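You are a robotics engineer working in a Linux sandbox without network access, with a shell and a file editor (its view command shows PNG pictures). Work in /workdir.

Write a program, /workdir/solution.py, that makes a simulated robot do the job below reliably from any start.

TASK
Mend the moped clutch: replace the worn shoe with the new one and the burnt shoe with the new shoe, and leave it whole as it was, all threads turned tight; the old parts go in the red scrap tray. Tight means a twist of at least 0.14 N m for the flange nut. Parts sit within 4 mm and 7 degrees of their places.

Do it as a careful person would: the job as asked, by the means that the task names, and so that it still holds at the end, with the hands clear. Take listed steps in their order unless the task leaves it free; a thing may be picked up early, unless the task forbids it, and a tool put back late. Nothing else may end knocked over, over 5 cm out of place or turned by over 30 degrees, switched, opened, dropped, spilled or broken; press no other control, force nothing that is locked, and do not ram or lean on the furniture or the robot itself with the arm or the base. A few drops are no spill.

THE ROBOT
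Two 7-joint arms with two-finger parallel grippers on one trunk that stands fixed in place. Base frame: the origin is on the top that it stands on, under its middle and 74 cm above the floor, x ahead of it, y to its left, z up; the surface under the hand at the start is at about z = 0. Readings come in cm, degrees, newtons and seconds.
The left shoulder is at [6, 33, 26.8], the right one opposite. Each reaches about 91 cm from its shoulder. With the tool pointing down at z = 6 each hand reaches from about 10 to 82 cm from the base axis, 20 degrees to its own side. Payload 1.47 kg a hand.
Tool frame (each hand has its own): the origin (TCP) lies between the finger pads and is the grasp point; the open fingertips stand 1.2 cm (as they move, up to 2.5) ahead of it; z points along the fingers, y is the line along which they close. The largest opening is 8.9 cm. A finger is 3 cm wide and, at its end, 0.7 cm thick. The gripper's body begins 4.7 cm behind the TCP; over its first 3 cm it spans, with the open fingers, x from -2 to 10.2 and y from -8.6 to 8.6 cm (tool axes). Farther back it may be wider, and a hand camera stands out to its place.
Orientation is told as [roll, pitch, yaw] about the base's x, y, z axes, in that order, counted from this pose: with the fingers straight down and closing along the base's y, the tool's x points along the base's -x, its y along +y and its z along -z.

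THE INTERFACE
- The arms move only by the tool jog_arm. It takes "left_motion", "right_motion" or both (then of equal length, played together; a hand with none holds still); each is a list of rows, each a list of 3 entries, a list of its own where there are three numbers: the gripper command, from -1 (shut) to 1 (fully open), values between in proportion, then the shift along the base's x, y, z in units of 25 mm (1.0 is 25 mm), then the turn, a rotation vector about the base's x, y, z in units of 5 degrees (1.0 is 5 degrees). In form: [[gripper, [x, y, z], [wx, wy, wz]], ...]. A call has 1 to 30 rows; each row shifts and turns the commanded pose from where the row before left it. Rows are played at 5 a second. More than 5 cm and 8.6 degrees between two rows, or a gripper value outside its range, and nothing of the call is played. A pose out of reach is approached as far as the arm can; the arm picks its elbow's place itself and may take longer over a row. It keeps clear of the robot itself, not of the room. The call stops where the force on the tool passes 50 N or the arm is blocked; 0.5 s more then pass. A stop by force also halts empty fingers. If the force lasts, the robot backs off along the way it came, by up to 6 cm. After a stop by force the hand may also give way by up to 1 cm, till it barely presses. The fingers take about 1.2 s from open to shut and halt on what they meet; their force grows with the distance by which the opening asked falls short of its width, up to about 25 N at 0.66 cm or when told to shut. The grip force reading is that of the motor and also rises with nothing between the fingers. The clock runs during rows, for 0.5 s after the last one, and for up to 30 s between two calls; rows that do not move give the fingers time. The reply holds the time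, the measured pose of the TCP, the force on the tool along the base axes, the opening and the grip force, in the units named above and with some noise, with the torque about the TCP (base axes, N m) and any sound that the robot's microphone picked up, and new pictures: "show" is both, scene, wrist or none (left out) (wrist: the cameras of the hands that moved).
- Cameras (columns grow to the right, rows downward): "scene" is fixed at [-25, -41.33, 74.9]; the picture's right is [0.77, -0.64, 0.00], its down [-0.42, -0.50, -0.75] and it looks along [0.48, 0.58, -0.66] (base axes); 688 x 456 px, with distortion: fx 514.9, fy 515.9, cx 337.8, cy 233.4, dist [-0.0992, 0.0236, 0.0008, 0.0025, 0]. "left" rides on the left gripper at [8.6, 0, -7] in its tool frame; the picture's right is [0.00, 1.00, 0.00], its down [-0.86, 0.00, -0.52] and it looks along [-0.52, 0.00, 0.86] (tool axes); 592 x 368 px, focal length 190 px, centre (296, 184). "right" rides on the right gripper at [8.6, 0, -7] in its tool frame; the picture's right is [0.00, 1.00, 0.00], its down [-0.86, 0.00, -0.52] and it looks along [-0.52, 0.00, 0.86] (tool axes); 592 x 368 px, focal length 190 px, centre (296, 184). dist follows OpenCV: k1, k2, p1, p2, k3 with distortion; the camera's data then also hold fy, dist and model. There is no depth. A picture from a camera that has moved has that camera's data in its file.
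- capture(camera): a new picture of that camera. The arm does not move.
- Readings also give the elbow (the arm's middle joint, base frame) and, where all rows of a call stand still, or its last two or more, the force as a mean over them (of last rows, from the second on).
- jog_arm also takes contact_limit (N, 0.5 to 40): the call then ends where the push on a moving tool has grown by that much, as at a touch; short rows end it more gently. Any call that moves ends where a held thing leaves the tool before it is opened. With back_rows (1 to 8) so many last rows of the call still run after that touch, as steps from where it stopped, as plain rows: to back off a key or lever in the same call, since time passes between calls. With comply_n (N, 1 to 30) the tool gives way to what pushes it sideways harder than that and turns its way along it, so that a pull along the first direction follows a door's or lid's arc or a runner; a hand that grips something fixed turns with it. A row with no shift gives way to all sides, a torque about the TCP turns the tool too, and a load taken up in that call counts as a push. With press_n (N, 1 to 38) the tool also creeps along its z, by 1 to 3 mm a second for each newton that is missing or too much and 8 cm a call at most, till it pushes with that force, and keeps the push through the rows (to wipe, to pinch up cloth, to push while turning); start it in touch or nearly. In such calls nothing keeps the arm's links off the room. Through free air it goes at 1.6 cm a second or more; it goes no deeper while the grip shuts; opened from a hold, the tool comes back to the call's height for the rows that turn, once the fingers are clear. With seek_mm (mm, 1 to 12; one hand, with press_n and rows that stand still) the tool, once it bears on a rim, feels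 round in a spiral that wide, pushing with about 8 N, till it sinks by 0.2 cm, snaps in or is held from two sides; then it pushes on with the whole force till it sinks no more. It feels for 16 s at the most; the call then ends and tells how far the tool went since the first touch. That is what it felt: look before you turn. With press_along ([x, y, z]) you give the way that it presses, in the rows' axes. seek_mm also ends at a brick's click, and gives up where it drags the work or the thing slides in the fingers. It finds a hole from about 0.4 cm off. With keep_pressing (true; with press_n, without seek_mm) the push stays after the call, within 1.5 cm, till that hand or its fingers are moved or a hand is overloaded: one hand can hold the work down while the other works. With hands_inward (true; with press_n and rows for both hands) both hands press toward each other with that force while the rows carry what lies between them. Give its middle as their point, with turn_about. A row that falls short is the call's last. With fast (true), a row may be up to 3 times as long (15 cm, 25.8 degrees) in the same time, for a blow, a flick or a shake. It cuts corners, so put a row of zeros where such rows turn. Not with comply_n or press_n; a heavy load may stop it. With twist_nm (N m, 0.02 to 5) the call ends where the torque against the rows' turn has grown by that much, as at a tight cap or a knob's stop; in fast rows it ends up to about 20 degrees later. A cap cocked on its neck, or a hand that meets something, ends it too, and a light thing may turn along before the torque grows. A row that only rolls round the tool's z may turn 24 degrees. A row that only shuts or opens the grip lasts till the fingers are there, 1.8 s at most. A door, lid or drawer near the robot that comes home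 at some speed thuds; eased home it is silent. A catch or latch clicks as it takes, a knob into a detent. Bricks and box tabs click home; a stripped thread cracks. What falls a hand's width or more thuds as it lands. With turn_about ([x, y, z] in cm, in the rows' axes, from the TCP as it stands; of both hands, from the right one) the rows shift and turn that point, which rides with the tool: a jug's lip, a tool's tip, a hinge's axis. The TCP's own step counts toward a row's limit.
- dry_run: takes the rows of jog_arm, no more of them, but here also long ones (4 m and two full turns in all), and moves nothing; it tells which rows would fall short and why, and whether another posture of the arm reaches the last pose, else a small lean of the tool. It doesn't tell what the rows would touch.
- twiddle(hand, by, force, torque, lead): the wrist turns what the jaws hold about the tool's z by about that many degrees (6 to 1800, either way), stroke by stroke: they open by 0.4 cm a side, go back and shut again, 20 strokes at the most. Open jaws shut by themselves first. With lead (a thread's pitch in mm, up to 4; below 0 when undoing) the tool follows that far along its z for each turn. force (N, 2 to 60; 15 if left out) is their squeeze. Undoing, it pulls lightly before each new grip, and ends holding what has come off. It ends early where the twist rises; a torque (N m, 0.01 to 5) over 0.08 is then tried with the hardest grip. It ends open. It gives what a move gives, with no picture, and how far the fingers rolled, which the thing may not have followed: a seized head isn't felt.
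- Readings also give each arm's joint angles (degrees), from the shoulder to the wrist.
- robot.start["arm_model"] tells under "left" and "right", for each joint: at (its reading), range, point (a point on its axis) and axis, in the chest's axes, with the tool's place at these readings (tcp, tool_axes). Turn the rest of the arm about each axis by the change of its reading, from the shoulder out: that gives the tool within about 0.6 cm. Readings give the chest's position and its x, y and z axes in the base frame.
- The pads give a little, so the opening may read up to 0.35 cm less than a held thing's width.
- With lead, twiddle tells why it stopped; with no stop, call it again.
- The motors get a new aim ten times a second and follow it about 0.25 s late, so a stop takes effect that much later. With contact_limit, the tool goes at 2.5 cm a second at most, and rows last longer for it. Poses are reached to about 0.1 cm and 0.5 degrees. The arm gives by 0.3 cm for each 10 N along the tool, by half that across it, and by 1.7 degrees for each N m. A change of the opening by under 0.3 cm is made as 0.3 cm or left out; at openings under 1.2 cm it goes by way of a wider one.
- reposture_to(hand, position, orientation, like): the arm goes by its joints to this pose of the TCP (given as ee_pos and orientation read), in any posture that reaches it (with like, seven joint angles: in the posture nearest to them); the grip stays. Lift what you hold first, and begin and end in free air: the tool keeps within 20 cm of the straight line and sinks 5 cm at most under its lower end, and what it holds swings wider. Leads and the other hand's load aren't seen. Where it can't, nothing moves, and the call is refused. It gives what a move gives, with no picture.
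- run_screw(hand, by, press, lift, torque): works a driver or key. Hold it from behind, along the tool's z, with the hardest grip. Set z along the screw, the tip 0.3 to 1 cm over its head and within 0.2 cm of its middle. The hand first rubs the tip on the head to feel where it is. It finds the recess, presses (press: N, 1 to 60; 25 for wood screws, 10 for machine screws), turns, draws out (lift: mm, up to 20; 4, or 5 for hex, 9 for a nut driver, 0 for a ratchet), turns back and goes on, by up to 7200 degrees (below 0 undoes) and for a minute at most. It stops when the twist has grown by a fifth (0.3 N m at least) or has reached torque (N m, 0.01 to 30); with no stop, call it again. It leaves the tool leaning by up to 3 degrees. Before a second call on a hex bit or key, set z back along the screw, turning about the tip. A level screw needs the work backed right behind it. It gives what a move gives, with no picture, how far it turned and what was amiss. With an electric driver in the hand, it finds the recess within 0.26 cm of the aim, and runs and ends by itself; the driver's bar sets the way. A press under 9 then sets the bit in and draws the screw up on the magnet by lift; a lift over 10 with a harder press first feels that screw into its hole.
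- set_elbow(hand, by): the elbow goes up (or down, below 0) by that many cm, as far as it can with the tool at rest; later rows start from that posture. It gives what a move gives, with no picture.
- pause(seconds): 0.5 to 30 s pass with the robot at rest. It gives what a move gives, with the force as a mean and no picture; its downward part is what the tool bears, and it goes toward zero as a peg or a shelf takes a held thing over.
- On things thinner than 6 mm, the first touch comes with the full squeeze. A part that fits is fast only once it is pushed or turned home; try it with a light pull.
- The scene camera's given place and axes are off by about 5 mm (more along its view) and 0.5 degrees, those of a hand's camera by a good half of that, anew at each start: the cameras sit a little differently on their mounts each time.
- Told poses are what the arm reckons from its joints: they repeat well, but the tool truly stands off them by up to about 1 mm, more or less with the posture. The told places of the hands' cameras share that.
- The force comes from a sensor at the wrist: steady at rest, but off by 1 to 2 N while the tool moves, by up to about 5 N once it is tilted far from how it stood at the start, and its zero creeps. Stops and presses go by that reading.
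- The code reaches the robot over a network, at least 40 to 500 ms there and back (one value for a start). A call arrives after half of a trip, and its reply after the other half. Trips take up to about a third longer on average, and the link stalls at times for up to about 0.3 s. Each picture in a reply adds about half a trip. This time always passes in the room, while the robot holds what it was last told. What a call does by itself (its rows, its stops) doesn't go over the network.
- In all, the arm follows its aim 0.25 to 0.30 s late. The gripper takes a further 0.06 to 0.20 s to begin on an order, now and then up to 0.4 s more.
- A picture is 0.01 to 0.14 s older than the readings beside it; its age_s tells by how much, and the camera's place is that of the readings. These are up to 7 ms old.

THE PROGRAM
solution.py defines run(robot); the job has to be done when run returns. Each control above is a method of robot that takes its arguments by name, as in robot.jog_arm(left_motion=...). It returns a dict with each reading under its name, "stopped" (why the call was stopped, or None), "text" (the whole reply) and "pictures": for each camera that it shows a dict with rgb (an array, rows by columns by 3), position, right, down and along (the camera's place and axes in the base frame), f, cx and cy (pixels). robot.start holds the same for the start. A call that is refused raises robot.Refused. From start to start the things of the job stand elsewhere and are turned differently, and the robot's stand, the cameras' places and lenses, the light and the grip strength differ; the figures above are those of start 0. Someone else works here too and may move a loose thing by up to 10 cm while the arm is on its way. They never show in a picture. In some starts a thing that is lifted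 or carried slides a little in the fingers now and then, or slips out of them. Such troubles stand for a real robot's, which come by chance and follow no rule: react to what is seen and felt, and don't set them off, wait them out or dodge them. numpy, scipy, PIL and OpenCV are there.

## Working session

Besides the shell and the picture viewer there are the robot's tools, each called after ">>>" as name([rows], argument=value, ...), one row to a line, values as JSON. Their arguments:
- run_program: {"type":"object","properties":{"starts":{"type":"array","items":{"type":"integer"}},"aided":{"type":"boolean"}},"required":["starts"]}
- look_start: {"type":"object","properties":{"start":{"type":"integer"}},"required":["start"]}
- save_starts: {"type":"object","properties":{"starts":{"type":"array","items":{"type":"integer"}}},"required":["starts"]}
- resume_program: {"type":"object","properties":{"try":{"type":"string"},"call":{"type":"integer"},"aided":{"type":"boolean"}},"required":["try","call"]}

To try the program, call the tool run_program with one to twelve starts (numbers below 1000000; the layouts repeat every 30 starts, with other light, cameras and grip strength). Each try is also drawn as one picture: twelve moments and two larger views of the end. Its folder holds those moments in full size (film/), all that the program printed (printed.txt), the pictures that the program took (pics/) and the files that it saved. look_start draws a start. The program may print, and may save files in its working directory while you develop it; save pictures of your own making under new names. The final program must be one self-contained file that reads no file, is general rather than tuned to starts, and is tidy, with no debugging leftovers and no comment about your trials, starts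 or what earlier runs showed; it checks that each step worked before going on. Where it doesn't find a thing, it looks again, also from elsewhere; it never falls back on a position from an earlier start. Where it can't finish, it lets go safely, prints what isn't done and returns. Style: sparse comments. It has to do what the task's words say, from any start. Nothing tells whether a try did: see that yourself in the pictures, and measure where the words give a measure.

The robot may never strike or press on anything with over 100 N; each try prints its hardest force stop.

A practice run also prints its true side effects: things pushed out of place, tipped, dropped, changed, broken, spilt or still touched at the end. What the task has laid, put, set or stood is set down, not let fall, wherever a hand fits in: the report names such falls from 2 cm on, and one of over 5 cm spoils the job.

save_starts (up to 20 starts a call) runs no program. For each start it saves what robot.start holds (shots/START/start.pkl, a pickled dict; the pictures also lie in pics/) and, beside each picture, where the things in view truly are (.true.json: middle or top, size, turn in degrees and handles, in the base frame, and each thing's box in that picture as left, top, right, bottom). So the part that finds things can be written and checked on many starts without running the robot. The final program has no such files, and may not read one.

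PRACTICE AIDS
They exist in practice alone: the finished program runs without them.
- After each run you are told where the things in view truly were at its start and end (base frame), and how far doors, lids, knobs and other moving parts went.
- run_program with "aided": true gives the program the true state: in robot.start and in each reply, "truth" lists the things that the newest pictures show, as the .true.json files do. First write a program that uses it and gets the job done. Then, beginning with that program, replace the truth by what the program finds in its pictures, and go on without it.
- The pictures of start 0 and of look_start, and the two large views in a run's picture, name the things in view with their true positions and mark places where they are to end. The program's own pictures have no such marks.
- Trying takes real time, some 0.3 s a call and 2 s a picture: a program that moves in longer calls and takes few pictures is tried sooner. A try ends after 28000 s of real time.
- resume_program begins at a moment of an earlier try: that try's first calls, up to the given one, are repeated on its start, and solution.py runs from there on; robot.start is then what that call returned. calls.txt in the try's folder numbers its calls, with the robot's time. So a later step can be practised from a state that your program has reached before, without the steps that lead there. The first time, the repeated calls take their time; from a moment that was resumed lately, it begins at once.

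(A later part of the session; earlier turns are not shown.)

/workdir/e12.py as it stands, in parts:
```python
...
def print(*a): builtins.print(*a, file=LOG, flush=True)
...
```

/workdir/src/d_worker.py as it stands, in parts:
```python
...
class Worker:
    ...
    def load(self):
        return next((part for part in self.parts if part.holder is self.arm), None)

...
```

View /workdir/runs/054_start308/film.png

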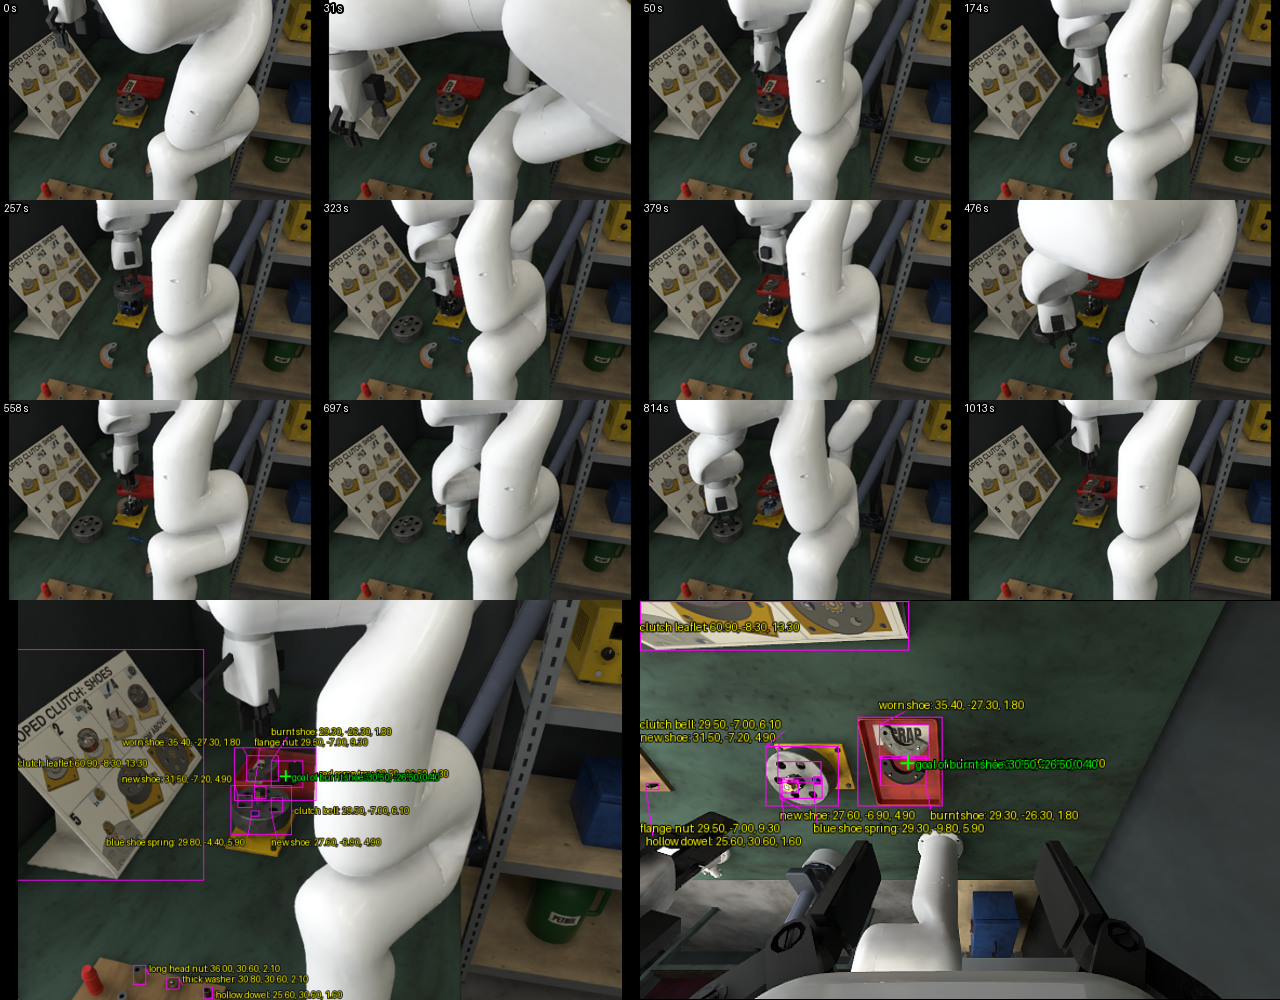

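```bash
cd /workdir; ls runs/054_start303/pics | head -5; python - <<'EOF'
import json,glob,numpy as np
for s in range(300,312):
    rows=[]
    for f in sorted(glob.glob(f'/workdir/runs/054_start{s}/pics/*left.json')):
        d=json.load(open(f)); rows.append((f.split('/')[-1][:-10],d['position']))
    z=np.array([r[1][2] for r in rows]); 
    hits=[rows[i][0] for i in range(len(z)) if abs(z[i]-26)<.35]
    print(s,len(rows),hits)
EOF
```

```text
000_left.json
000_left.png
000_right.json
000_right.png
000_scene.json
300 52 []
301 51 []
302 49 []
303 67 ['286', '289', '292', '295', '431', '434', '437', '440']
304 52 []
305 56 []
306 50 []
307 53 []
308 86 ['258', '261', '264', '268', '400', '403', '406', '409']
309 52 []
310 51 []
311 49 []
```

```bash
cd /workdir; python - <<'EOF'
import glob,cv2,numpy as np
def pic(s,n,d=0):
    fs=sorted(glob.glob(f'/workdir/runs/054_start{s}/pics/*_left.png')); k=[i for i,f in enumerate(fs) if f.split('/')[-1].startswith(n)][0]+d
    im=cv2.resize(cv2.imread(fs[k]),None,fx=.66,fy=.66,interpolation=cv2.INTER_AREA); cv2.putText(im,f'{s} '+fs[k].split('/')[-1][:3],(4,16),0,.55,(0,255,255),2); return im
rows=[np.hstack([pic(s,n,d) for d in (-1,0,2,4)]) for s,n in ((303,'286'),(303,'431'),(308,'258'),(308,'400'))]
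cv2.imwrite('/workdir/v/a.png',np.vstack(rows))
EOF
```

```text
(no output)
```

View /workdir/v/a.png

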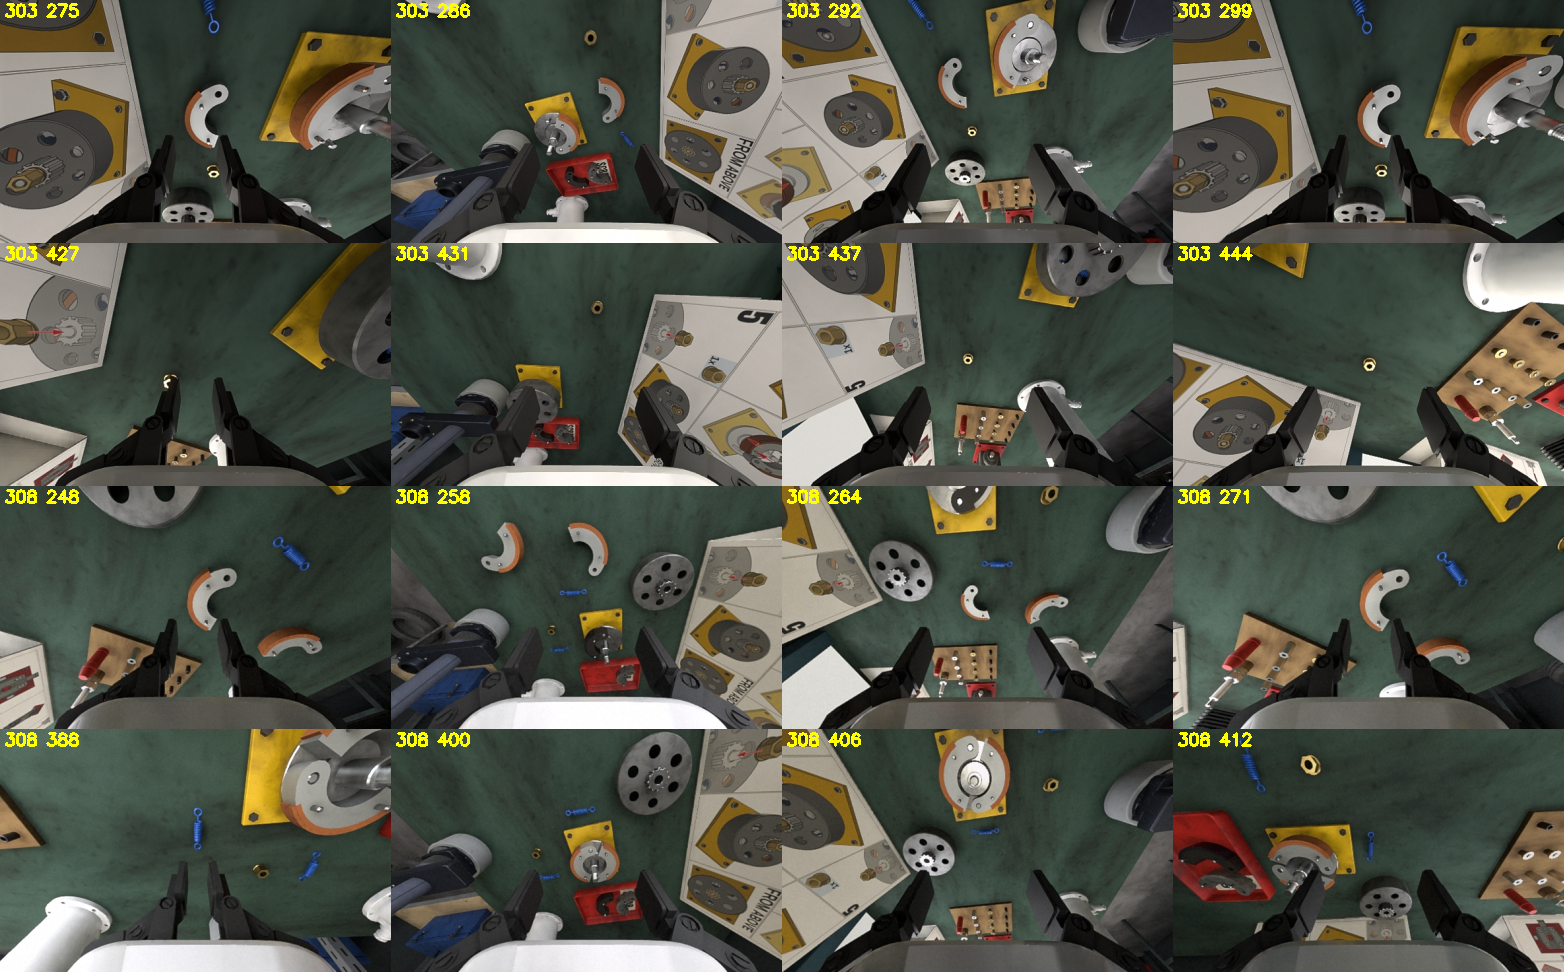

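```bash
cd /workdir; python - <<'EOF'
import glob,json
for s,ns in ((303,('286','431')),(308,('258','400'))):
    fs=sorted(glob.glob(f'/workdir/runs/054_start{s}/pics/*_left.json'))[1:]
    calls=[l.split() for l in open(f'/workdir/runs/054_start{s}/calls.txt')]
    caps=[i for i,c in enumerate(calls) if c[3]=='capture']
    print(s,len(fs),len(caps))
    for n in ns:
        k=[i for i,f in enumerate(fs) if f.split('/')[-1].startswith(n)][0]
        print(' ',n,' '.join(f'{c[3][:3]}@{c[1]}' for c in calls[caps[k-1]:caps[k]+1]))
EOF
grep -h "twiddle" runs/052_start*/log.txt | grep -i "torque" | cut -c1-260 | head -6
```

```text
303 66 66
  286 cap@569.8 jog@572.2 jog@576.4 jog@578.1 dry@578.7 jog@580.7 jog@581.9 jog@583.8 dry@584.3 jog@588.8 cap@589.0
  431 cap@813.2 jog@815.1 dry@815.7 jog@820.4 cap@820.6
308 85 85
  258 cap@476.1 jog@478.3 jog@482.3 jog@483.9 dry@484.2 jog@485.9 jog@486.9 jog@488.7 dry@489.1 jog@493.7 cap@493.8
  400 cap@689.9 jog@692.1 jog@693.0 jog@697.0 jog@698.6 dry@698.7 jog@700.9 jog@701.9 jog@703.5 dry@703.7 jog@706.3 cap@706.4
[343 845] twiddle the twist at the wrist rose to the torque asked for (29.46 2.97 11.32 y-126.6 t0.0,0.0) 2.64 [ 20.  -8.  32. 145.   6.  42. 101.]
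[369 920] twiddle the twist at the wrist rose to the torque asked for (19.75 7.94 11.49 y175.5 t-0.1,-0.2) 2.64 [ 44. -28.  18. 162.  12.  45.  48.]
[352 907] twiddle the twist at the wrist rose to the torque asked for (19.54 3.00 11.33 y172.8 t0.2,0.3) 2.64 [ 64. -16.   2. 154.   1.  42.  58.]
[329 978] twiddle the twist at the wrist rose to the torque asked for (29.48 2.91 11.44 y-127.4 t0.1,0.0) 2.65 [ 20.  -7.  32. 144.   6.  42. 100.]
[350 883] twiddle the twist at the wrist rose to the torque asked for (24.51 2.98 11.38 y-125.1 t0.1,-0.2) 2.64 [ 18. -15.  41. 150.  14.  43. 102.]
[525 1272] twiddle the twist at the wrist rose to the torque asked for (24.59 8.17 11.28 y-128.4 t-0.4,0.0) 2.64 [ 36. -22.  18. 158.  10.  43.  97.]
```

>>> run_program(starts=[312,313,314,315,316,317,318,319,320,321,322,323])

```text
start 312: the program ran to its end; ended at 970 s after 359 calls; force stops 0; side effects: none; picture: runs/055_start312/film.png
truly, at the start (base frame, cm): new shoe middle [15.1, 19.5, 1.4], turned -56.0 degrees; new shoe middle [37.9, 1.8, 1.4], turned 130.0 degrees; blue shoe spring middle [24.3, -4.7, 5.9], turned 175.0 degrees; clutch bell middle [24.5, -2.0, 6.1], turned -90.0 degrees; flange nut middle [24.5, -2.0, 9.3], turned -90.0 degrees; worn shoe middle [26.4, -2.2, 4.9], turned -90.0 degrees; burnt shoe middle [22.6, -1.8, 4.9], turned 90.0 degrees; red scrap tray top [25.5, -21.5, 0.4], turned -90.0 degrees; clutch leaflet middle [55.9, -2.9, 13.3], turned -89.0 degrees; red plug cap middle [36.4, 38.8, 3.4], turned -90.0 degrees; long head nut middle [31.0, 35.6, 2.1], turned -90.0 degrees; thick washer middle [25.8, 35.6, 2.1], turned -90.0 degrees; long head nut middle [31.0, 40.0, 2.1], turned -90.0 degrees; red scrap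 tray middle [25.5, -21.5, 1.3], turned -90.0 degrees; new spark plug middle [36.4, 46.6, 4.7], turned -90.0 degrees; thick washer middle [25.8, 40.0, 2.1], turned -90.0 degrees
truly, at the end (base frame, cm): new shoe middle [26.5, -2.2, 4.9], turned -91.0 degrees; new shoe middle [22.6, -1.9, 4.9], turned 91.0 degrees; blue shoe spring middle [24.8, 0.6, 5.9], turned 177.0 degrees; blue shoe spring middle [24.3, -4.7, 5.9], turned 177.0 degrees; clutch bell middle [24.5, -2.0, 6.1], turned -90.0 degrees; flange nut middle [24.5, -2.0, 9.3], turned 81.0 degrees; worn shoe middle [30.4, -21.3, 1.8], turned 90.0 degrees; burnt shoe middle [23.8, -20.7, 1.8], turned 136.0 degrees; red scrap tray top [25.5, -21.5, 0.4], turned -90.0 degrees; red scrap tray middle [25.5, -21.5, 1.3], turned -90.0 degrees; clutch leaflet middle [55.9, -2.9, 13.3], turned -89.0 degrees; hollow dowel middle [20.6, 35.6, 1.6], turned -90.0 degrees
The clutch has both new shoes, its nut is tight, and the old shoes are in the tray.

start 313: the program ran to its end; ended at 1016 s after 437 calls; force stops 0; side effects: none; picture: runs/055_start313/film.png
truly, at the start (base frame, cm): new shoe middle [34.2, 25.7, 1.4], turned 74.0 degrees; blue shoe spring middle [24.3, 5.3, 5.9], turned 175.0 degrees; clutch bell middle [24.5, 8.0, 6.1], turned -90.0 degrees; flange nut middle [24.5, 8.0, 9.3], turned -90.0 degrees; worn shoe middle [26.4, 7.8, 4.9], turned -90.0 degrees; burnt shoe middle [22.5, 8.2, 4.9], turned 90.0 degrees; red scrap tray top [25.5, -11.5, 0.4], turned -90.0 degrees; clutch leaflet middle [51.1, 4.1, 13.3], turned -92.0 degrees; red plug cap middle [36.4, 48.8, 3.4], turned -90.0 degrees; long head nut middle [31.0, 45.6, 2.1], turned -90.0 degrees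; long head nut middle [31.0, 50.0, 2.1], turned -90.0 degrees; new spark plug middle [36.4, 56.6, 4.7], turned -90.0 degrees; thick washer middle [25.8, 50.0, 2.1], turned -90.0 degrees; long head nut middle [31.0, 54.4, 2.1], turned -90.0 degrees; wooden peg board middle [28.8, 52.2, 1.2], turned -90.0 degrees; red scrap tray middle [25.5, -11.5, 1.3], turned -90.0 degrees
truly, at the end (base frame, cm): new shoe middle [22.6, 8.1, 4.9], turned 91.0 degrees; new shoe middle [26.5, 7.8, 4.9], turned -90.0 degrees; blue shoe spring middle [24.7, 10.6, 5.9], turned 175.0 degrees; clutch bell middle [24.5, 8.0, 6.1], turned -90.0 degrees; flange nut middle [24.5, 8.0, 9.3], turned 87.0 degrees; worn shoe middle [29.9, -12.4, 1.8], turned 89.0 degrees; burnt shoe middle [23.8, -11.3, 1.8], turned 90.0 degrees; red scrap tray top [25.5, -11.5, 0.4], turned -90.0 degrees; clutch leaflet middle [51.1, 4.1, 13.3], turned -92.0 degrees; red scrap tray middle [25.5, -11.5, 1.3], turned -90.0 degrees; long head nut middle [31.0, 45.6, 2.1], turned -90.0 degrees
The clutch has both new shoes, its nut is tight, and the old shoes are in the tray.

start 314: the program ran to its end; ended at 991 s after 410 calls; force stops 0; side effects: none; picture: runs/055_start314/film.png
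truly, at the start (base frame, cm): new shoe middle [34.4, 18.6, 1.4], turned 91.0 degrees; new shoe middle [20.8, 19.0, 1.4], turned -10.0 degrees; blue shoe spring middle [29.7, 5.7, 5.9], turned 175.0 degrees; blue shoe spring middle [29.3, 0.3, 5.9], turned 175.0 degrees; clutch bell middle [29.5, 3.0, 6.1], turned -90.0 degrees; flange nut middle [29.5, 3.0, 9.3], turned -90.0 degrees; worn shoe middle [31.4, 2.8, 4.9], turned -90.0 degrees; burnt shoe middle [27.6, 3.2, 4.9], turned 90.0 degrees; red scrap tray top [30.5, -16.5, 0.4], turned -90.0 degrees; clutch leaflet middle [61.6, 9.8, 13.3], turned -86.0 degrees; long head nut middle [36.0, 40.6, 2.1], turned -90.0 degrees; red scrap tray middle [30.5, -16.5, 1.3], turned -90.0 degrees; red plug cap middle [41.4, 43.8, 3.4], turned -90.0 degrees; thick washer middle [30.8, 40.6, 2.1], turned -90.0 degrees; long head nut middle [36.0, 45.0, 2.1], turned -90.0 degrees; hollow dowel middle [25.6, 40.6, 1.6], turned -90.0 degrees
truly, at the end (base frame, cm): new shoe middle [31.4, 2.8, 4.9], turned -89.0 degrees; new shoe middle [27.5, 3.1, 4.9], turned 90.0 degrees; blue shoe spring middle [29.7, 5.7, 5.9], turned 176.0 degrees; blue shoe spring middle [29.2, 0.3, 5.9], turned 176.0 degrees; clutch bell middle [29.5, 3.0, 6.1], turned -90.0 degrees; flange nut middle [29.5, 3.0, 9.3], turned -96.0 degrees; worn shoe middle [34.8, -17.3, 1.8], turned 89.0 degrees; burnt shoe middle [28.8, -16.3, 1.8], turned 90.0 degrees; red scrap tray top [30.5, -16.5, 0.4], turned -90.0 degrees; red scrap tray middle [30.5, -16.5, 1.3], turned -90.0 degrees; clutch leaflet middle [61.6, 9.8, 13.3], turned -86.0 degrees; thick washer middle [30.8, 40.6, 2.1], turned -90.0 degrees; hollow dowel middle [25.6, 40.6, 1.6],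 turned -90.0 degrees; long head nut middle [36.0, 40.6, 2.1], turned -90.0 degrees
The clutch has both new shoes, its nut is tight, and the old shoes are in the tray.

start 315: the program ran to its end; ended at 864 s after 345 calls; force stops 0; side effects: none; picture: runs/055_start315/film.png
truly, at the start (base frame, cm): new shoe middle [32.9, -1.0, 1.4], turned 104.0 degrees; new shoe middle [19.5, 13.4, 1.4], turned 48.0 degrees; blue shoe spring middle [19.3, -4.7, 5.9], turned 175.0 degrees; clutch bell middle [19.5, -2.0, 6.1], turned -90.0 degrees; flange nut middle [19.5, -2.0, 9.3], turned -90.0 degrees; worn shoe middle [21.4, -2.2, 4.9], turned -90.0 degrees; burnt shoe middle [17.6, -1.8, 4.9], turned 90.0 degrees; clutch leaflet middle [52.2, -12.9, 13.3], turned -89.0 degrees; red scrap tray middle [20.5, -21.5, 1.3], turned -90.0 degrees; long head nut middle [26.0, 35.6, 2.1], turned -90.0 degrees; red plug cap middle [31.4, 38.8, 3.4], turned -90.0 degrees; thick washer middle [20.8, 35.6, 2.1], turned -90.0 degrees; long head nut middle [26.0, 40.0, 2.1], turned -90.0 degrees
truly, at the end (base frame, cm): new shoe middle [17.6, -1.9, 4.9], turned 91.0 degrees; new shoe middle [21.4, -2.2, 4.9], turned -90.0 degrees; blue shoe spring middle [19.6, 0.6, 5.9], turned 176.0 degrees; blue shoe spring middle [19.3, -4.8, 5.9], turned 175.0 degrees; clutch bell middle [19.5, -2.0, 6.1], turned -90.0 degrees; flange nut middle [19.5, -2.0, 9.3], turned -94.0 degrees; worn shoe middle [24.8, -22.3, 1.8], turned 90.0 degrees; burnt shoe middle [18.8, -21.2, 1.8], turned 90.0 degrees; red scrap tray top [20.5, -21.5, 0.4], turned -90.0 degrees; red scrap tray middle [20.5, -21.5, 1.3], turned -90.0 degrees; clutch leaflet middle [52.2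, -12.9, 13.3], turned -89.0 degrees; thick washer middle [20.8, 35.6, 2.1], turned -90.0 degrees; hollow dowel middle [15.6, 35.6, 1.6], turned -90.0 degrees; long head nut middle [26.0, 35.6, 2.1], turned -90.0 degrees
The clutch has both new shoes, its nut is tight, and the old shoes are in the tray.

start 316: the program ran to its end; ended at 920 s after 340 calls; force stops 0; side effects: none; picture: runs/055_start316/film.png
truly, at the start (base frame, cm): new shoe middle [25.0, 24.2, 1.4], turned -125.0 degrees; new shoe middle [27.9, 11.6, 1.4], turned -41.0 degrees; blue shoe spring middle [24.3, -4.7, 5.9], turned 175.0 degrees; clutch bell middle [24.5, -2.0, 6.1], turned -90.0 degrees; flange nut middle [24.5, -2.0, 9.3], turned -90.0 degrees; worn shoe middle [26.4, -2.2, 4.9], turned -90.0 degrees; burnt shoe middle [22.6, -1.8, 4.9], turned 90.0 degrees; red scrap tray top [25.5, -21.5, 0.4], turned -90.0 degrees; clutch leaflet middle [54.9, -2.0, 13.3], turned -89.0 degrees; red plug cap middle [36.4, 38.8, 3.4], turned -90.0 degrees; long head nut middle [31.0, 35.6, 2.1], turned -90.0 degrees; thick washer middle [25.8, 35.6, 2.1], turned -90.0 degrees; long head nut middle [31.0, 40.0, 2.1], turned -90.0 degrees; red scrap tray middle [25.5, -21.5, 1.3], turned -90.0 degrees; thick washer middle [25.8, 40.0, 2.1], turned -90.0 degrees; new spark plug middle [36.4, 46.6, 4.7], turned -90.0 degrees
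truly, at the end (base frame, cm): new shoe middle [26.5, -2.2, 4.9], turned -90.0 degrees; new shoe middle [22.5, -1.8, 4.9], turned 90.0 degrees; blue shoe spring middle [24.7, 0.6, 5.9], turned 175.0 degrees; blue shoe spring middle [24.2, -4.8, 5.9], turned 175.0 degrees; clutch bell middle [24.5, -2.0, 6.1], turned -90.0 degrees; flange nut middle [24.5, -2.0, 9.3], turned 83.0 degrees; worn shoe middle [29.9, -22.3, 1.8], turned 89.0 degrees; burnt shoe middle [23.2, -21.8, 1.8], turned 136.0 degrees; red scrap tray top [25.5, -21.5, 0.4], turned -90.0 degrees; red scrap tray middle [25.5, -21.5, 1.3], turned -90.0 degrees; clutch leaflet middle [54.9, -2.0, 13.3], turned -89.0 degrees; hollow dowel middle [20.6, 35.6, 1.6], turned -90.0 degrees
The clutch has both new shoes, its nut is tight, and the old shoes are in the tray.

start 317: the program ran to its end; ended at 1025 s after 363 calls; force stops 0; side effects: none; picture: runs/055_start317/film.png
truly, at the start (base frame, cm): new shoe middle [1.1, 11.2, 1.4], turned 89.0 degrees; new shoe middle [27.2, 27.2, 1.4], turned 143.0 degrees; blue shoe spring middle [19.7, 5.7, 5.9], turned 175.0 degrees; blue shoe spring middle [19.3, 0.3, 5.9], turned 175.0 degrees; clutch bell middle [19.5, 3.0, 6.1], turned -90.0 degrees; flange nut middle [19.5, 3.0, 9.3], turned -90.0 degrees; worn shoe middle [21.4, 2.8, 4.9], turned -90.0 degrees; burnt shoe middle [17.6, 3.2, 4.9], turned 90.0 degrees; red scrap tray top [20.5, -16.5, 0.4], turned -90.0 degrees; clutch leaflet middle [52.4, 1.1, 13.3], turned -89.0 degrees; red scrap tray middle [20.5, -16.5, 1.3], turned -90.0 degrees; red plug cap middle [31.4, 43.8, 3.4], turned -90.0 degrees; long head nut middle [26.0, 40.6, 2.1], turned -90.0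 degrees
truly, at the end (base frame, cm): new shoe middle [17.6, 3.1, 4.9], turned 91.0 degrees; new shoe middle [21.5, 2.8, 4.9], turned -90.0 degrees; blue shoe spring middle [19.8, 5.6, 5.9], turned 176.0 degrees; blue shoe spring middle [19.3, 0.2, 5.9], turned 176.0 degrees; clutch bell middle [19.5, 3.0, 6.1], turned -90.0 degrees; flange nut middle [19.5, 3.0, 9.3], turned -97.0 degrees; worn shoe middle [24.9, -16.5, 1.8], turned 90.0 degrees; burnt shoe middle [18.4, -16.4, 1.8], turned 90.0 degrees; red scrap tray top [20.5, -16.5, 0.4], turned -90.0 degrees; red scrap tray middle [20.5, -16.5, 1.3], turned -90.0 degrees; clutch leaflet middle [52.4, 1.1, 13.3], turned -89.0 degrees; thick washer middle [20.8, 40.6, 2.1], turned -90.0 degrees; hollow dowel middle [15.6, 40.6, 1.6], turned -90.0 degrees; long head nut middle [26.0, 40.6, 2.1], turned -90.0 degrees
The clutch has both new shoes, its nut is tight, and the old shoes are in the tray.

start 318: the program ran to its end; ended at 1113 s after 413 calls; force stops 0; side effects: none; picture: runs/055_start318/film.png
truly, at the start (base frame, cm): new shoe middle [6.0, 12.9, 1.4], turned 115.0 degrees; new shoe middle [30.0, 31.5, 1.4], turned 127.0 degrees; blue shoe spring middle [19.7, 10.7, 5.9], turned 175.0 degrees; clutch bell middle [19.5, 8.0, 6.1], turned -90.0 degrees; flange nut middle [19.5, 8.0, 9.3], turned -90.0 degrees; worn shoe middle [21.4, 7.8, 4.9], turned -90.0 degrees; burnt shoe middle [17.6, 8.2, 4.9], turned 90.0 degrees; red scrap tray top [20.5, -11.5, 0.4], turned -90.0 degrees; clutch leaflet middle [50.4, 7.5, 13.3], turned -93.0 degrees; red plug cap middle [31.4, 48.8, 3.4], turned -90.0 degrees; long head nut middle [26.0, 45.6, 2.1], turned -90.0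 degrees; thick washer middle [20.8, 45.6, 2.1], turned -90.0 degrees; long head nut middle [26.0, 50.0, 2.1], turned -90.0 degrees; red scrap tray middle [20.5, -11.5, 1.3], turned -90.0 degrees; thick washer middle [20.8, 50.0, 2.1], turned -90.0 degrees; new spark plug middle [31.4, 56.6, 4.7], turned -90.0 degrees
truly, at the end (base frame, cm): new shoe middle [17.6, 8.1, 4.9], turned 91.0 degrees; new shoe middle [21.4, 7.8, 4.9], turned -90.0 degrees; blue shoe spring middle [19.8, 10.6, 5.9], turned 176.0 degrees; blue shoe spring middle [19.3, 5.2, 5.9], turned 177.0 degrees; clutch bell middle [19.5, 8.0, 6.1], turned -90.0 degrees; flange nut middle [19.5, 8.0, 9.3], turned -95.0 degrees; worn shoe middle [25.0, -10.9, 1.8], turned 119.0 degrees; burnt shoe middle [18.7, -11.8, 1.8], turned 135.0 degrees; red scrap tray top [20.5, -11.5, 0.4], turned -90.0 degrees; red scrap tray middle [20.5, -11.5, 1.3], turned -90.0 degrees; clutch leaflet middle [50.4, 7.5, 13.3], turned -93.0 degrees
The clutch has both new shoes, its nut is tight, and the old shoes are in the tray.

start 319: the program ran to its end; ended at 1020 s after 454 calls; force stops 0; side effects: none; picture: runs/055_start319/film.png
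truly, at the start (base frame, cm): new shoe middle [18.6, 23.3, 1.4], turned -120.0 degrees; new shoe middle [16.1, 8.0, 1.4], turned 126.0 degrees; blue shoe spring middle [29.7, 5.7, 5.9], turned 175.0 degrees; blue shoe spring middle [29.3, 0.3, 5.9], turned 175.0 degrees; clutch bell middle [29.5, 3.0, 6.1], turned -90.0 degrees; flange nut middle [29.5, 3.0, 9.3], turned -90.0 degrees; worn shoe middle [31.4, 2.8, 4.9], turned -90.0 degrees; burnt shoe middle [27.6, 3.2, 4.9], turned 90.0 degrees; red scrap tray top [30.5, -16.5, 0.4], turned -90.0 degrees; clutch leaflet middle [57.8, -3.8, 13.3], turned -105.0 degrees; red scrap tray middle [30.5, -16.5, 1.3], turned -90.0 degrees; thick washer middle [30.8, 40.6, 2.1], turned -90.0 degrees; long head nut middle [36.0, 40.6, 2.1], turned -90.0 degrees; hollow dowel middle [25.6, 40.6, 1.6], turned -90.0 degrees; red plug cap middle [41.4, 43.8, 3.4], turned -90.0 degrees; thick washer middle [30.8, 45.0, 2.1], turned -90.0 degrees
truly, at the end (base frame, cm): new shoe middle [31.4, 2.9, 4.9], turned -89.0 degrees; new shoe middle [27.5, 3.2, 4.9], turned 90.0 degrees; blue shoe spring middle [29.7, 5.7, 5.9], turned 175.0 degrees; blue shoe spring middle [29.2, 0.2, 5.9], turned 176.0 degrees; clutch bell middle [29.5, 3.0, 6.1], turned 150.0 degrees; flange nut middle [29.5, 3.0, 9.3], turned -96.0 degrees; worn shoe middle [35.4, -16.2, 1.8], turned 90.0 degrees; burnt shoe middle [28.3, -16.2, 1.8], turned 90.0 degrees; red scrap tray top [30.5, -16.5, 0.4], turned -90.0 degrees; red scrap tray middle [30.5, -16.5, 1.3], turned -90.0 degrees; clutch leaflet middle [57.8, -3.8, 13.3], turned -105.0 degrees; thick washer middle [30.8, 40.6, 2.1], turned -90.0 degrees; hollow dowel middle [25.6, 40.6, 1.6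], turned -90.0 degrees; long head nut middle [36.0, 40.6, 2.1], turned -90.0 degrees
The clutch has both new shoes, its nut is tight, and the old shoes are in the tray.

start 320: the program ran to its end; ended at 1190 s after 452 calls; force stops 0; side effects: none; picture: runs/055_start320/film.png
truly, at the start (base frame, cm): new shoe middle [30.3, 5.7, 1.4], turned -39.0 degrees; new shoe middle [3.8, 21.6, 1.4], turned 169.0 degrees; blue shoe spring middle [19.7, 5.7, 5.9], turned 175.0 degrees; clutch bell middle [19.5, 3.0, 6.1], turned -90.0 degrees; flange nut middle [19.5, 3.0, 9.3], turned -90.0 degrees; worn shoe middle [21.4, 2.8, 4.9], turned -90.0 degrees; burnt shoe middle [17.6, 3.2, 4.9], turned 90.0 degrees; red scrap tray top [20.5, -16.5, 0.4], turned -90.0 degrees; clutch leaflet middle [50.1, -6.6, 13.3], turned -93.0 degrees; red scrap tray middle [20.5, -16.5, 1.3], turned -90.0 degrees; long head nut middle [26.0, 40.6, 2.1], turned -90.0 degrees; red plug cap middle [31.4, 43.8, 3.4], turned -90.0 degrees; thick washer middle [20.8, 40.6, 2.1], turned -90.0 degrees
truly, at the end (base frame, cm): new shoe middle [21.4, 2.9, 4.9], turned -90.0 degrees; new shoe middle [17.5, 3.2, 4.9], turned 90.0 degrees; blue shoe spring middle [19.6, 5.7, 5.9], turned 176.0 degrees; blue shoe spring middle [19.2, 0.4, 5.9], turned 176.0 degrees; clutch bell middle [19.5, 3.0, 6.1], turned -90.0 degrees; flange nut middle [19.5, 3.0, 9.3], turned -95.0 degrees; worn shoe middle [25.3, -16.4, 1.8], turned 89.0 degrees; burnt shoe middle [18.7, -16.3, 1.8], turned 90.0 degrees; red scrap tray top [20.5, -16.5, 0.4], turned -90.0 degrees; red scrap tray middle [20.5, -16.5, 1.3], turned -90.0 degrees; clutch leaflet middle [50.1, -6.6, 13.3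], turned -93.0 degrees; thick washer middle [20.8, 40.6, 2.1], turned -90.0 degrees; hollow dowel middle [15.6, 40.6, 1.6], turned -90.0 degrees; long head nut middle [26.0, 40.6, 2.1], turned -90.0 degrees
The clutch has both new shoes, its nut is tight, and the old shoes are in the tray.

start 321: the program ran to its end; ended at 848 s after 342 calls; force stops 0; side effects: none; picture: runs/055_start321/film.png
truly, at the start (base frame, cm): new shoe middle [22.3, 22.7, 1.4], turned 45.0 degrees; new shoe middle [31.6, 3.4, 1.4], turned 173.0 degrees; blue shoe spring middle [19.3, -4.7, 5.9], turned 175.0 degrees; clutch bell middle [19.5, -2.0, 6.1], turned -90.0 degrees; flange nut middle [19.5, -2.0, 9.3], turned -90.0 degrees; worn shoe middle [21.4, -2.2, 4.9], turned -90.0 degrees; burnt shoe middle [17.6, -1.8, 4.9], turned 90.0 degrees; red scrap tray top [20.5, -21.5, 0.4], turned -90.0 degrees; clutch leaflet middle [51.6, -9.5, 13.3], turned -87.0 degrees; red scrap tray middle [20.5, -21.5, 1.3], turned -90.0 degrees; red plug cap middle [31.4, 38.8, 3.4], turned -90.0 degrees; long head nut middle [26.0, 35.6, 2.1], turned -90.0 degrees
truly, at the end (base frame, cm): new shoe middle [17.5, -1.8, 4.9], turned 89.0 degrees; new shoe middle [21.4, -2.1, 4.9], turned -90.0 degrees; blue shoe spring middle [19.7, 0.7, 5.9], turned 175.0 degrees; blue shoe spring middle [19.3, -4.7, 5.9], turned 174.0 degrees; clutch bell middle [19.5, -2.0, 6.1], turned -90.0 degrees; flange nut middle [19.5, -2.0, 9.3], turned -96.0 degrees; worn shoe middle [25.3, -22.8, 1.8], turned 135.0 degrees; burnt shoe middle [18.3, -21.2, 1.8], turned 90.0 degrees; red scrap tray top [20.5, -21.5, 0.4], turned -90.0 degrees; red scrap tray middle [20.5,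 -21.5, 1.3], turned -90.0 degrees; clutch leaflet middle [51.6, -9.5, 13.3], turned -87.0 degrees; thick washer middle [20.8, 35.6, 2.1], turned -90.0 degrees; hollow dowel middle [15.6, 35.6, 1.6], turned -90.0 degrees; long head nut middle [26.0, 35.6, 2.1], turned -90.0 degrees
The clutch has both new shoes, its nut is tight, and the old shoes are in the tray.

start 322: the program ran to its end; ended at 999 s after 407 calls; force stops 0; side effects: none; picture: runs/055_start322/film.png
truly, at the start (base frame, cm): new shoe middle [2.8, 16.5, 1.4], turned 171.0 degrees; new shoe middle [24.3, 18.4, 1.4], turned 25.0 degrees; clutch bell middle [14.5, 3.0, 6.1], turned -90.0 degrees; flange nut middle [14.5, 3.0, 9.3], turned -90.0 degrees; worn shoe middle [16.4, 2.8, 4.9], turned -90.0 degrees; burnt shoe middle [12.6, 3.2, 4.9], turned 90.0 degrees; red scrap tray top [15.5, -16.5, 0.4], turned -90.0 degrees; clutch leaflet middle [44.7, -6.2, 13.3], turned -82.0 degrees; red scrap tray middle [15.5, -16.5, 1.3], turned -90.0 degrees; red plug cap middle [26.4, 43.8, 3.4], turned -90.0 degrees; long head nut middle [21.0, 40.6, 2.1], turned -90.0 degrees; long head nut middle [21.0, 45.0, 2.1], turned -90.0 degrees; new spark plug middle [26.4, 51.6, 4.7], turned -90.0 degrees; thick washer middle [15.8, 40.6, 2.1], turned -90.0 degrees; long head nut middle [21.0, 49.4, 2.1], turned -90.0 degrees; thick washer middle [15.8, 45.0, 2.1], turned -90.0 degrees
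truly, at the end (base frame, cm): new shoe middle [12.6, 3.1, 4.9], turned 91.0 degrees; new shoe middle [16.5, 2.8, 4.9], turned -91.0 degrees; blue shoe spring middle [14.7, 5.6, 5.9], turned 176.0 degrees; blue shoe spring middle [14.3, 0.3, 5.9], turned 176.0 degrees; clutch bell middle [14.5, 3.0, 6.1], turned -90.0 degrees; flange nut middle [14.5, 3.0, 9.3], turned -97.0 degrees; worn shoe middle [19.9, -16.8, 1.8], turned 135.0 degrees; burnt shoe middle [13.3, -15.4, 1.8], turned 90.0 degrees; red scrap tray top [15.5, -16.5, 0.4], turned -90.0 degrees; red scrap tray middle [15.5, -16.5, 1.3], turned -90.0 degrees; clutch leaflet middle [44.7, -6.2, 13.3], turned -82.0 degrees; thick washer middle [15.8, 40.6, 2.1], turned -90.0 degrees; hollow dowel middle [10.6, 40.6, 1.6], turned -90.0 degrees; long head nut middle [21.0, 40.6, 2.1], turned -90.0 degrees
The clutch has both new shoes, its nut is tight, and the old shoes are in the tray.

start 323: the program ran to its end; ended at 931 s after 362 calls; force stops 0; side effects: none; picture: runs/055_start323/film.png
truly, at the start (base frame, cm): new shoe middle [6.1, 17.9, 1.4], turned -115.0 degrees; new shoe middle [41.1, 26.2, 1.4], turned -91.0 degrees; blue shoe spring middle [29.7, 5.7, 5.9], turned 175.0 degrees; blue shoe spring middle [29.3, 0.3, 5.9], turned 175.0 degrees; clutch bell middle [29.5, 3.0, 6.1], turned -90.0 degrees; flange nut middle [29.5, 3.0, 9.3], turned -90.0 degrees; worn shoe middle [31.4, 2.8, 4.9], turned -90.0 degrees; burnt shoe middle [27.6, 3.2, 4.9], turned 90.0 degrees; red scrap tray top [30.5, -16.5, 0.4], turned -90.0 degrees; red scrap tray middle [30.5, -16.5, 1.3], turned -90.0 degrees; clutch leaflet middle [59.7, 2.9, 13.3], turned -88.0 degrees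; long head nut middle [36.0, 40.6, 2.1], turned -90.0 degrees; thick washer middle [30.8, 40.6, 2.1], turned -90.0 degrees; red plug cap middle [41.4, 43.8, 3.4], turned -90.0 degrees; hollow dowel middle [25.6, 40.6, 1.6], turned -90.0 degrees; long head nut middle [36.0, 45.0, 2.1], turned -90.0 degrees
truly, at the end (base frame, cm): new shoe middle [27.6, 3.1, 4.9], turned 91.0 degrees; new shoe middle [31.5, 2.8, 4.9], turned -90.0 degrees; blue shoe spring middle [29.7, 5.6, 5.9], turned 176.0 degrees; blue shoe spring middle [29.3, 0.2, 5.9], turned 176.0 degrees; clutch bell middle [29.5, 3.0, 6.1], turned -90.0 degrees; flange nut middle [29.5, 3.0, 9.3], turned -96.0 degrees; worn shoe middle [34.8, -17.4, 1.8], turned 89.0 degrees; burnt shoe middle [28.8, -16.2, 1.8], turned 90.0 degrees; red scrap tray top [30.5, -16.5, 0.4], turned -90.0 degrees; red scrap tray middle [30.5, -16.5, 1.3], turned -90.0 degrees; clutch leaflet middle [59.7, 2.9, 13.3], turned -88.0 degrees; hollow dowel middle [25.6, 40.6, 1.6], turned -90.0 degrees
The clutch has both new shoes, its nut is tight, and the old shoes are in the tray.
```

```bash
cd /workdir; cat > t46.py <<'EOF'
import glob,json,sys,numpy as np
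for d in sorted(sum((glob.glob(f'/workdir/runs/{r}_start*') for r in sys.argv[1:]),[])):
    fs=sorted(glob.glob(d+'/pics/*_left.json'))[1:]
    calls=[l.split() for l in open(d+'/calls.txt')]
    caps=[i for i,c in enumerate(calls) if c[3]=='capture']
    z=np.array([json.load(open(f))['position'][2] for f in fs]); hit=abs(z-26)<.35
    for k in np.flatnonzero(hit&~np.r_[False,hit[:-1]]):
        print(d[-8:],fs[k].split('/')[-1][:3],' '.join(f'{c[3][:3]}@{float(c[1]):.0f}' for c in calls[caps[k-1]:caps[k]+1]))
EOF
python t46.py 055; python - <<'EOF'
import glob,cv2,numpy as np
fs=sorted(glob.glob('/workdir/runs/055_start313/pics/*_left.png'))[-12:]
ims=[]
for f in fs:
    im=cv2.resize(cv2.imread(f),None,fx=.66,fy=.66,interpolation=cv2.INTER_AREA); cv2.putText(im,f.split('/')[-1][:3],(4,16),0,.55,(0,255,255),2); ims.append(im)
cv2.imwrite('/workdir/v/a.png',np.vstack([np.hstack(ims[i:i+4]) for i in (0,4,8)]))
EOF
```

```text
start313 073 cap@62 jog@64 jog@65 jog@68 twi@120 jog@125 twi@178 jog@183 twi@233 jog@235 dry@236 jog@236 jog@237 jog@238 dry@239 jog@240 cap@240
start313 122 cap@273 dry@287 jog@293 jog@295 jog@299 jog@300 jog@302 dry@303 jog@306 jog@308 jog@311 jog@312 jog@314 jog@316 dry@317 jog@323 jog@324 cap@324
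start314 167 cap@400 jog@403 jog@407 jog@409 dry@410 jog@412 jog@413 jog@415 dry@415 jog@417 cap@417
start318 154 cap@388 jog@390 jog@395 jog@396 jog@399 dry@400 jog@403 jog@405 jog@407 dry@407 jog@412 cap@412
start318 207 cap@507 jog@509 dry@510 jog@515 cap@516
start319 176 cap@383 jog@386 jog@390 jog@391 dry@391 jog@394 rep@394 jog@396 jog@397 jog@398 dry@398 jog@399 rep@400 rep@402 rep@403 dry@404 jog@410 cap@410
start319 389 cap@695 jog@697 jog@701 jog@703 dry@703 jog@705 jog@706 jog@707 dry@707 jog@712 cap@712
start319 434 cap@742 dry@754 jog@756 jog@758 jog@762 jog@764 jog@765 dry@766 jog@769 jog@771 jog@773 jog@775 jog@776 jog@778 dry@778 jog@780 cap@780
start320 259 cap@581 jog@584 jog@588 jog@590 dry@591 jog@592 jog@594 jog@596 dry@596 jog@599 cap@600
```

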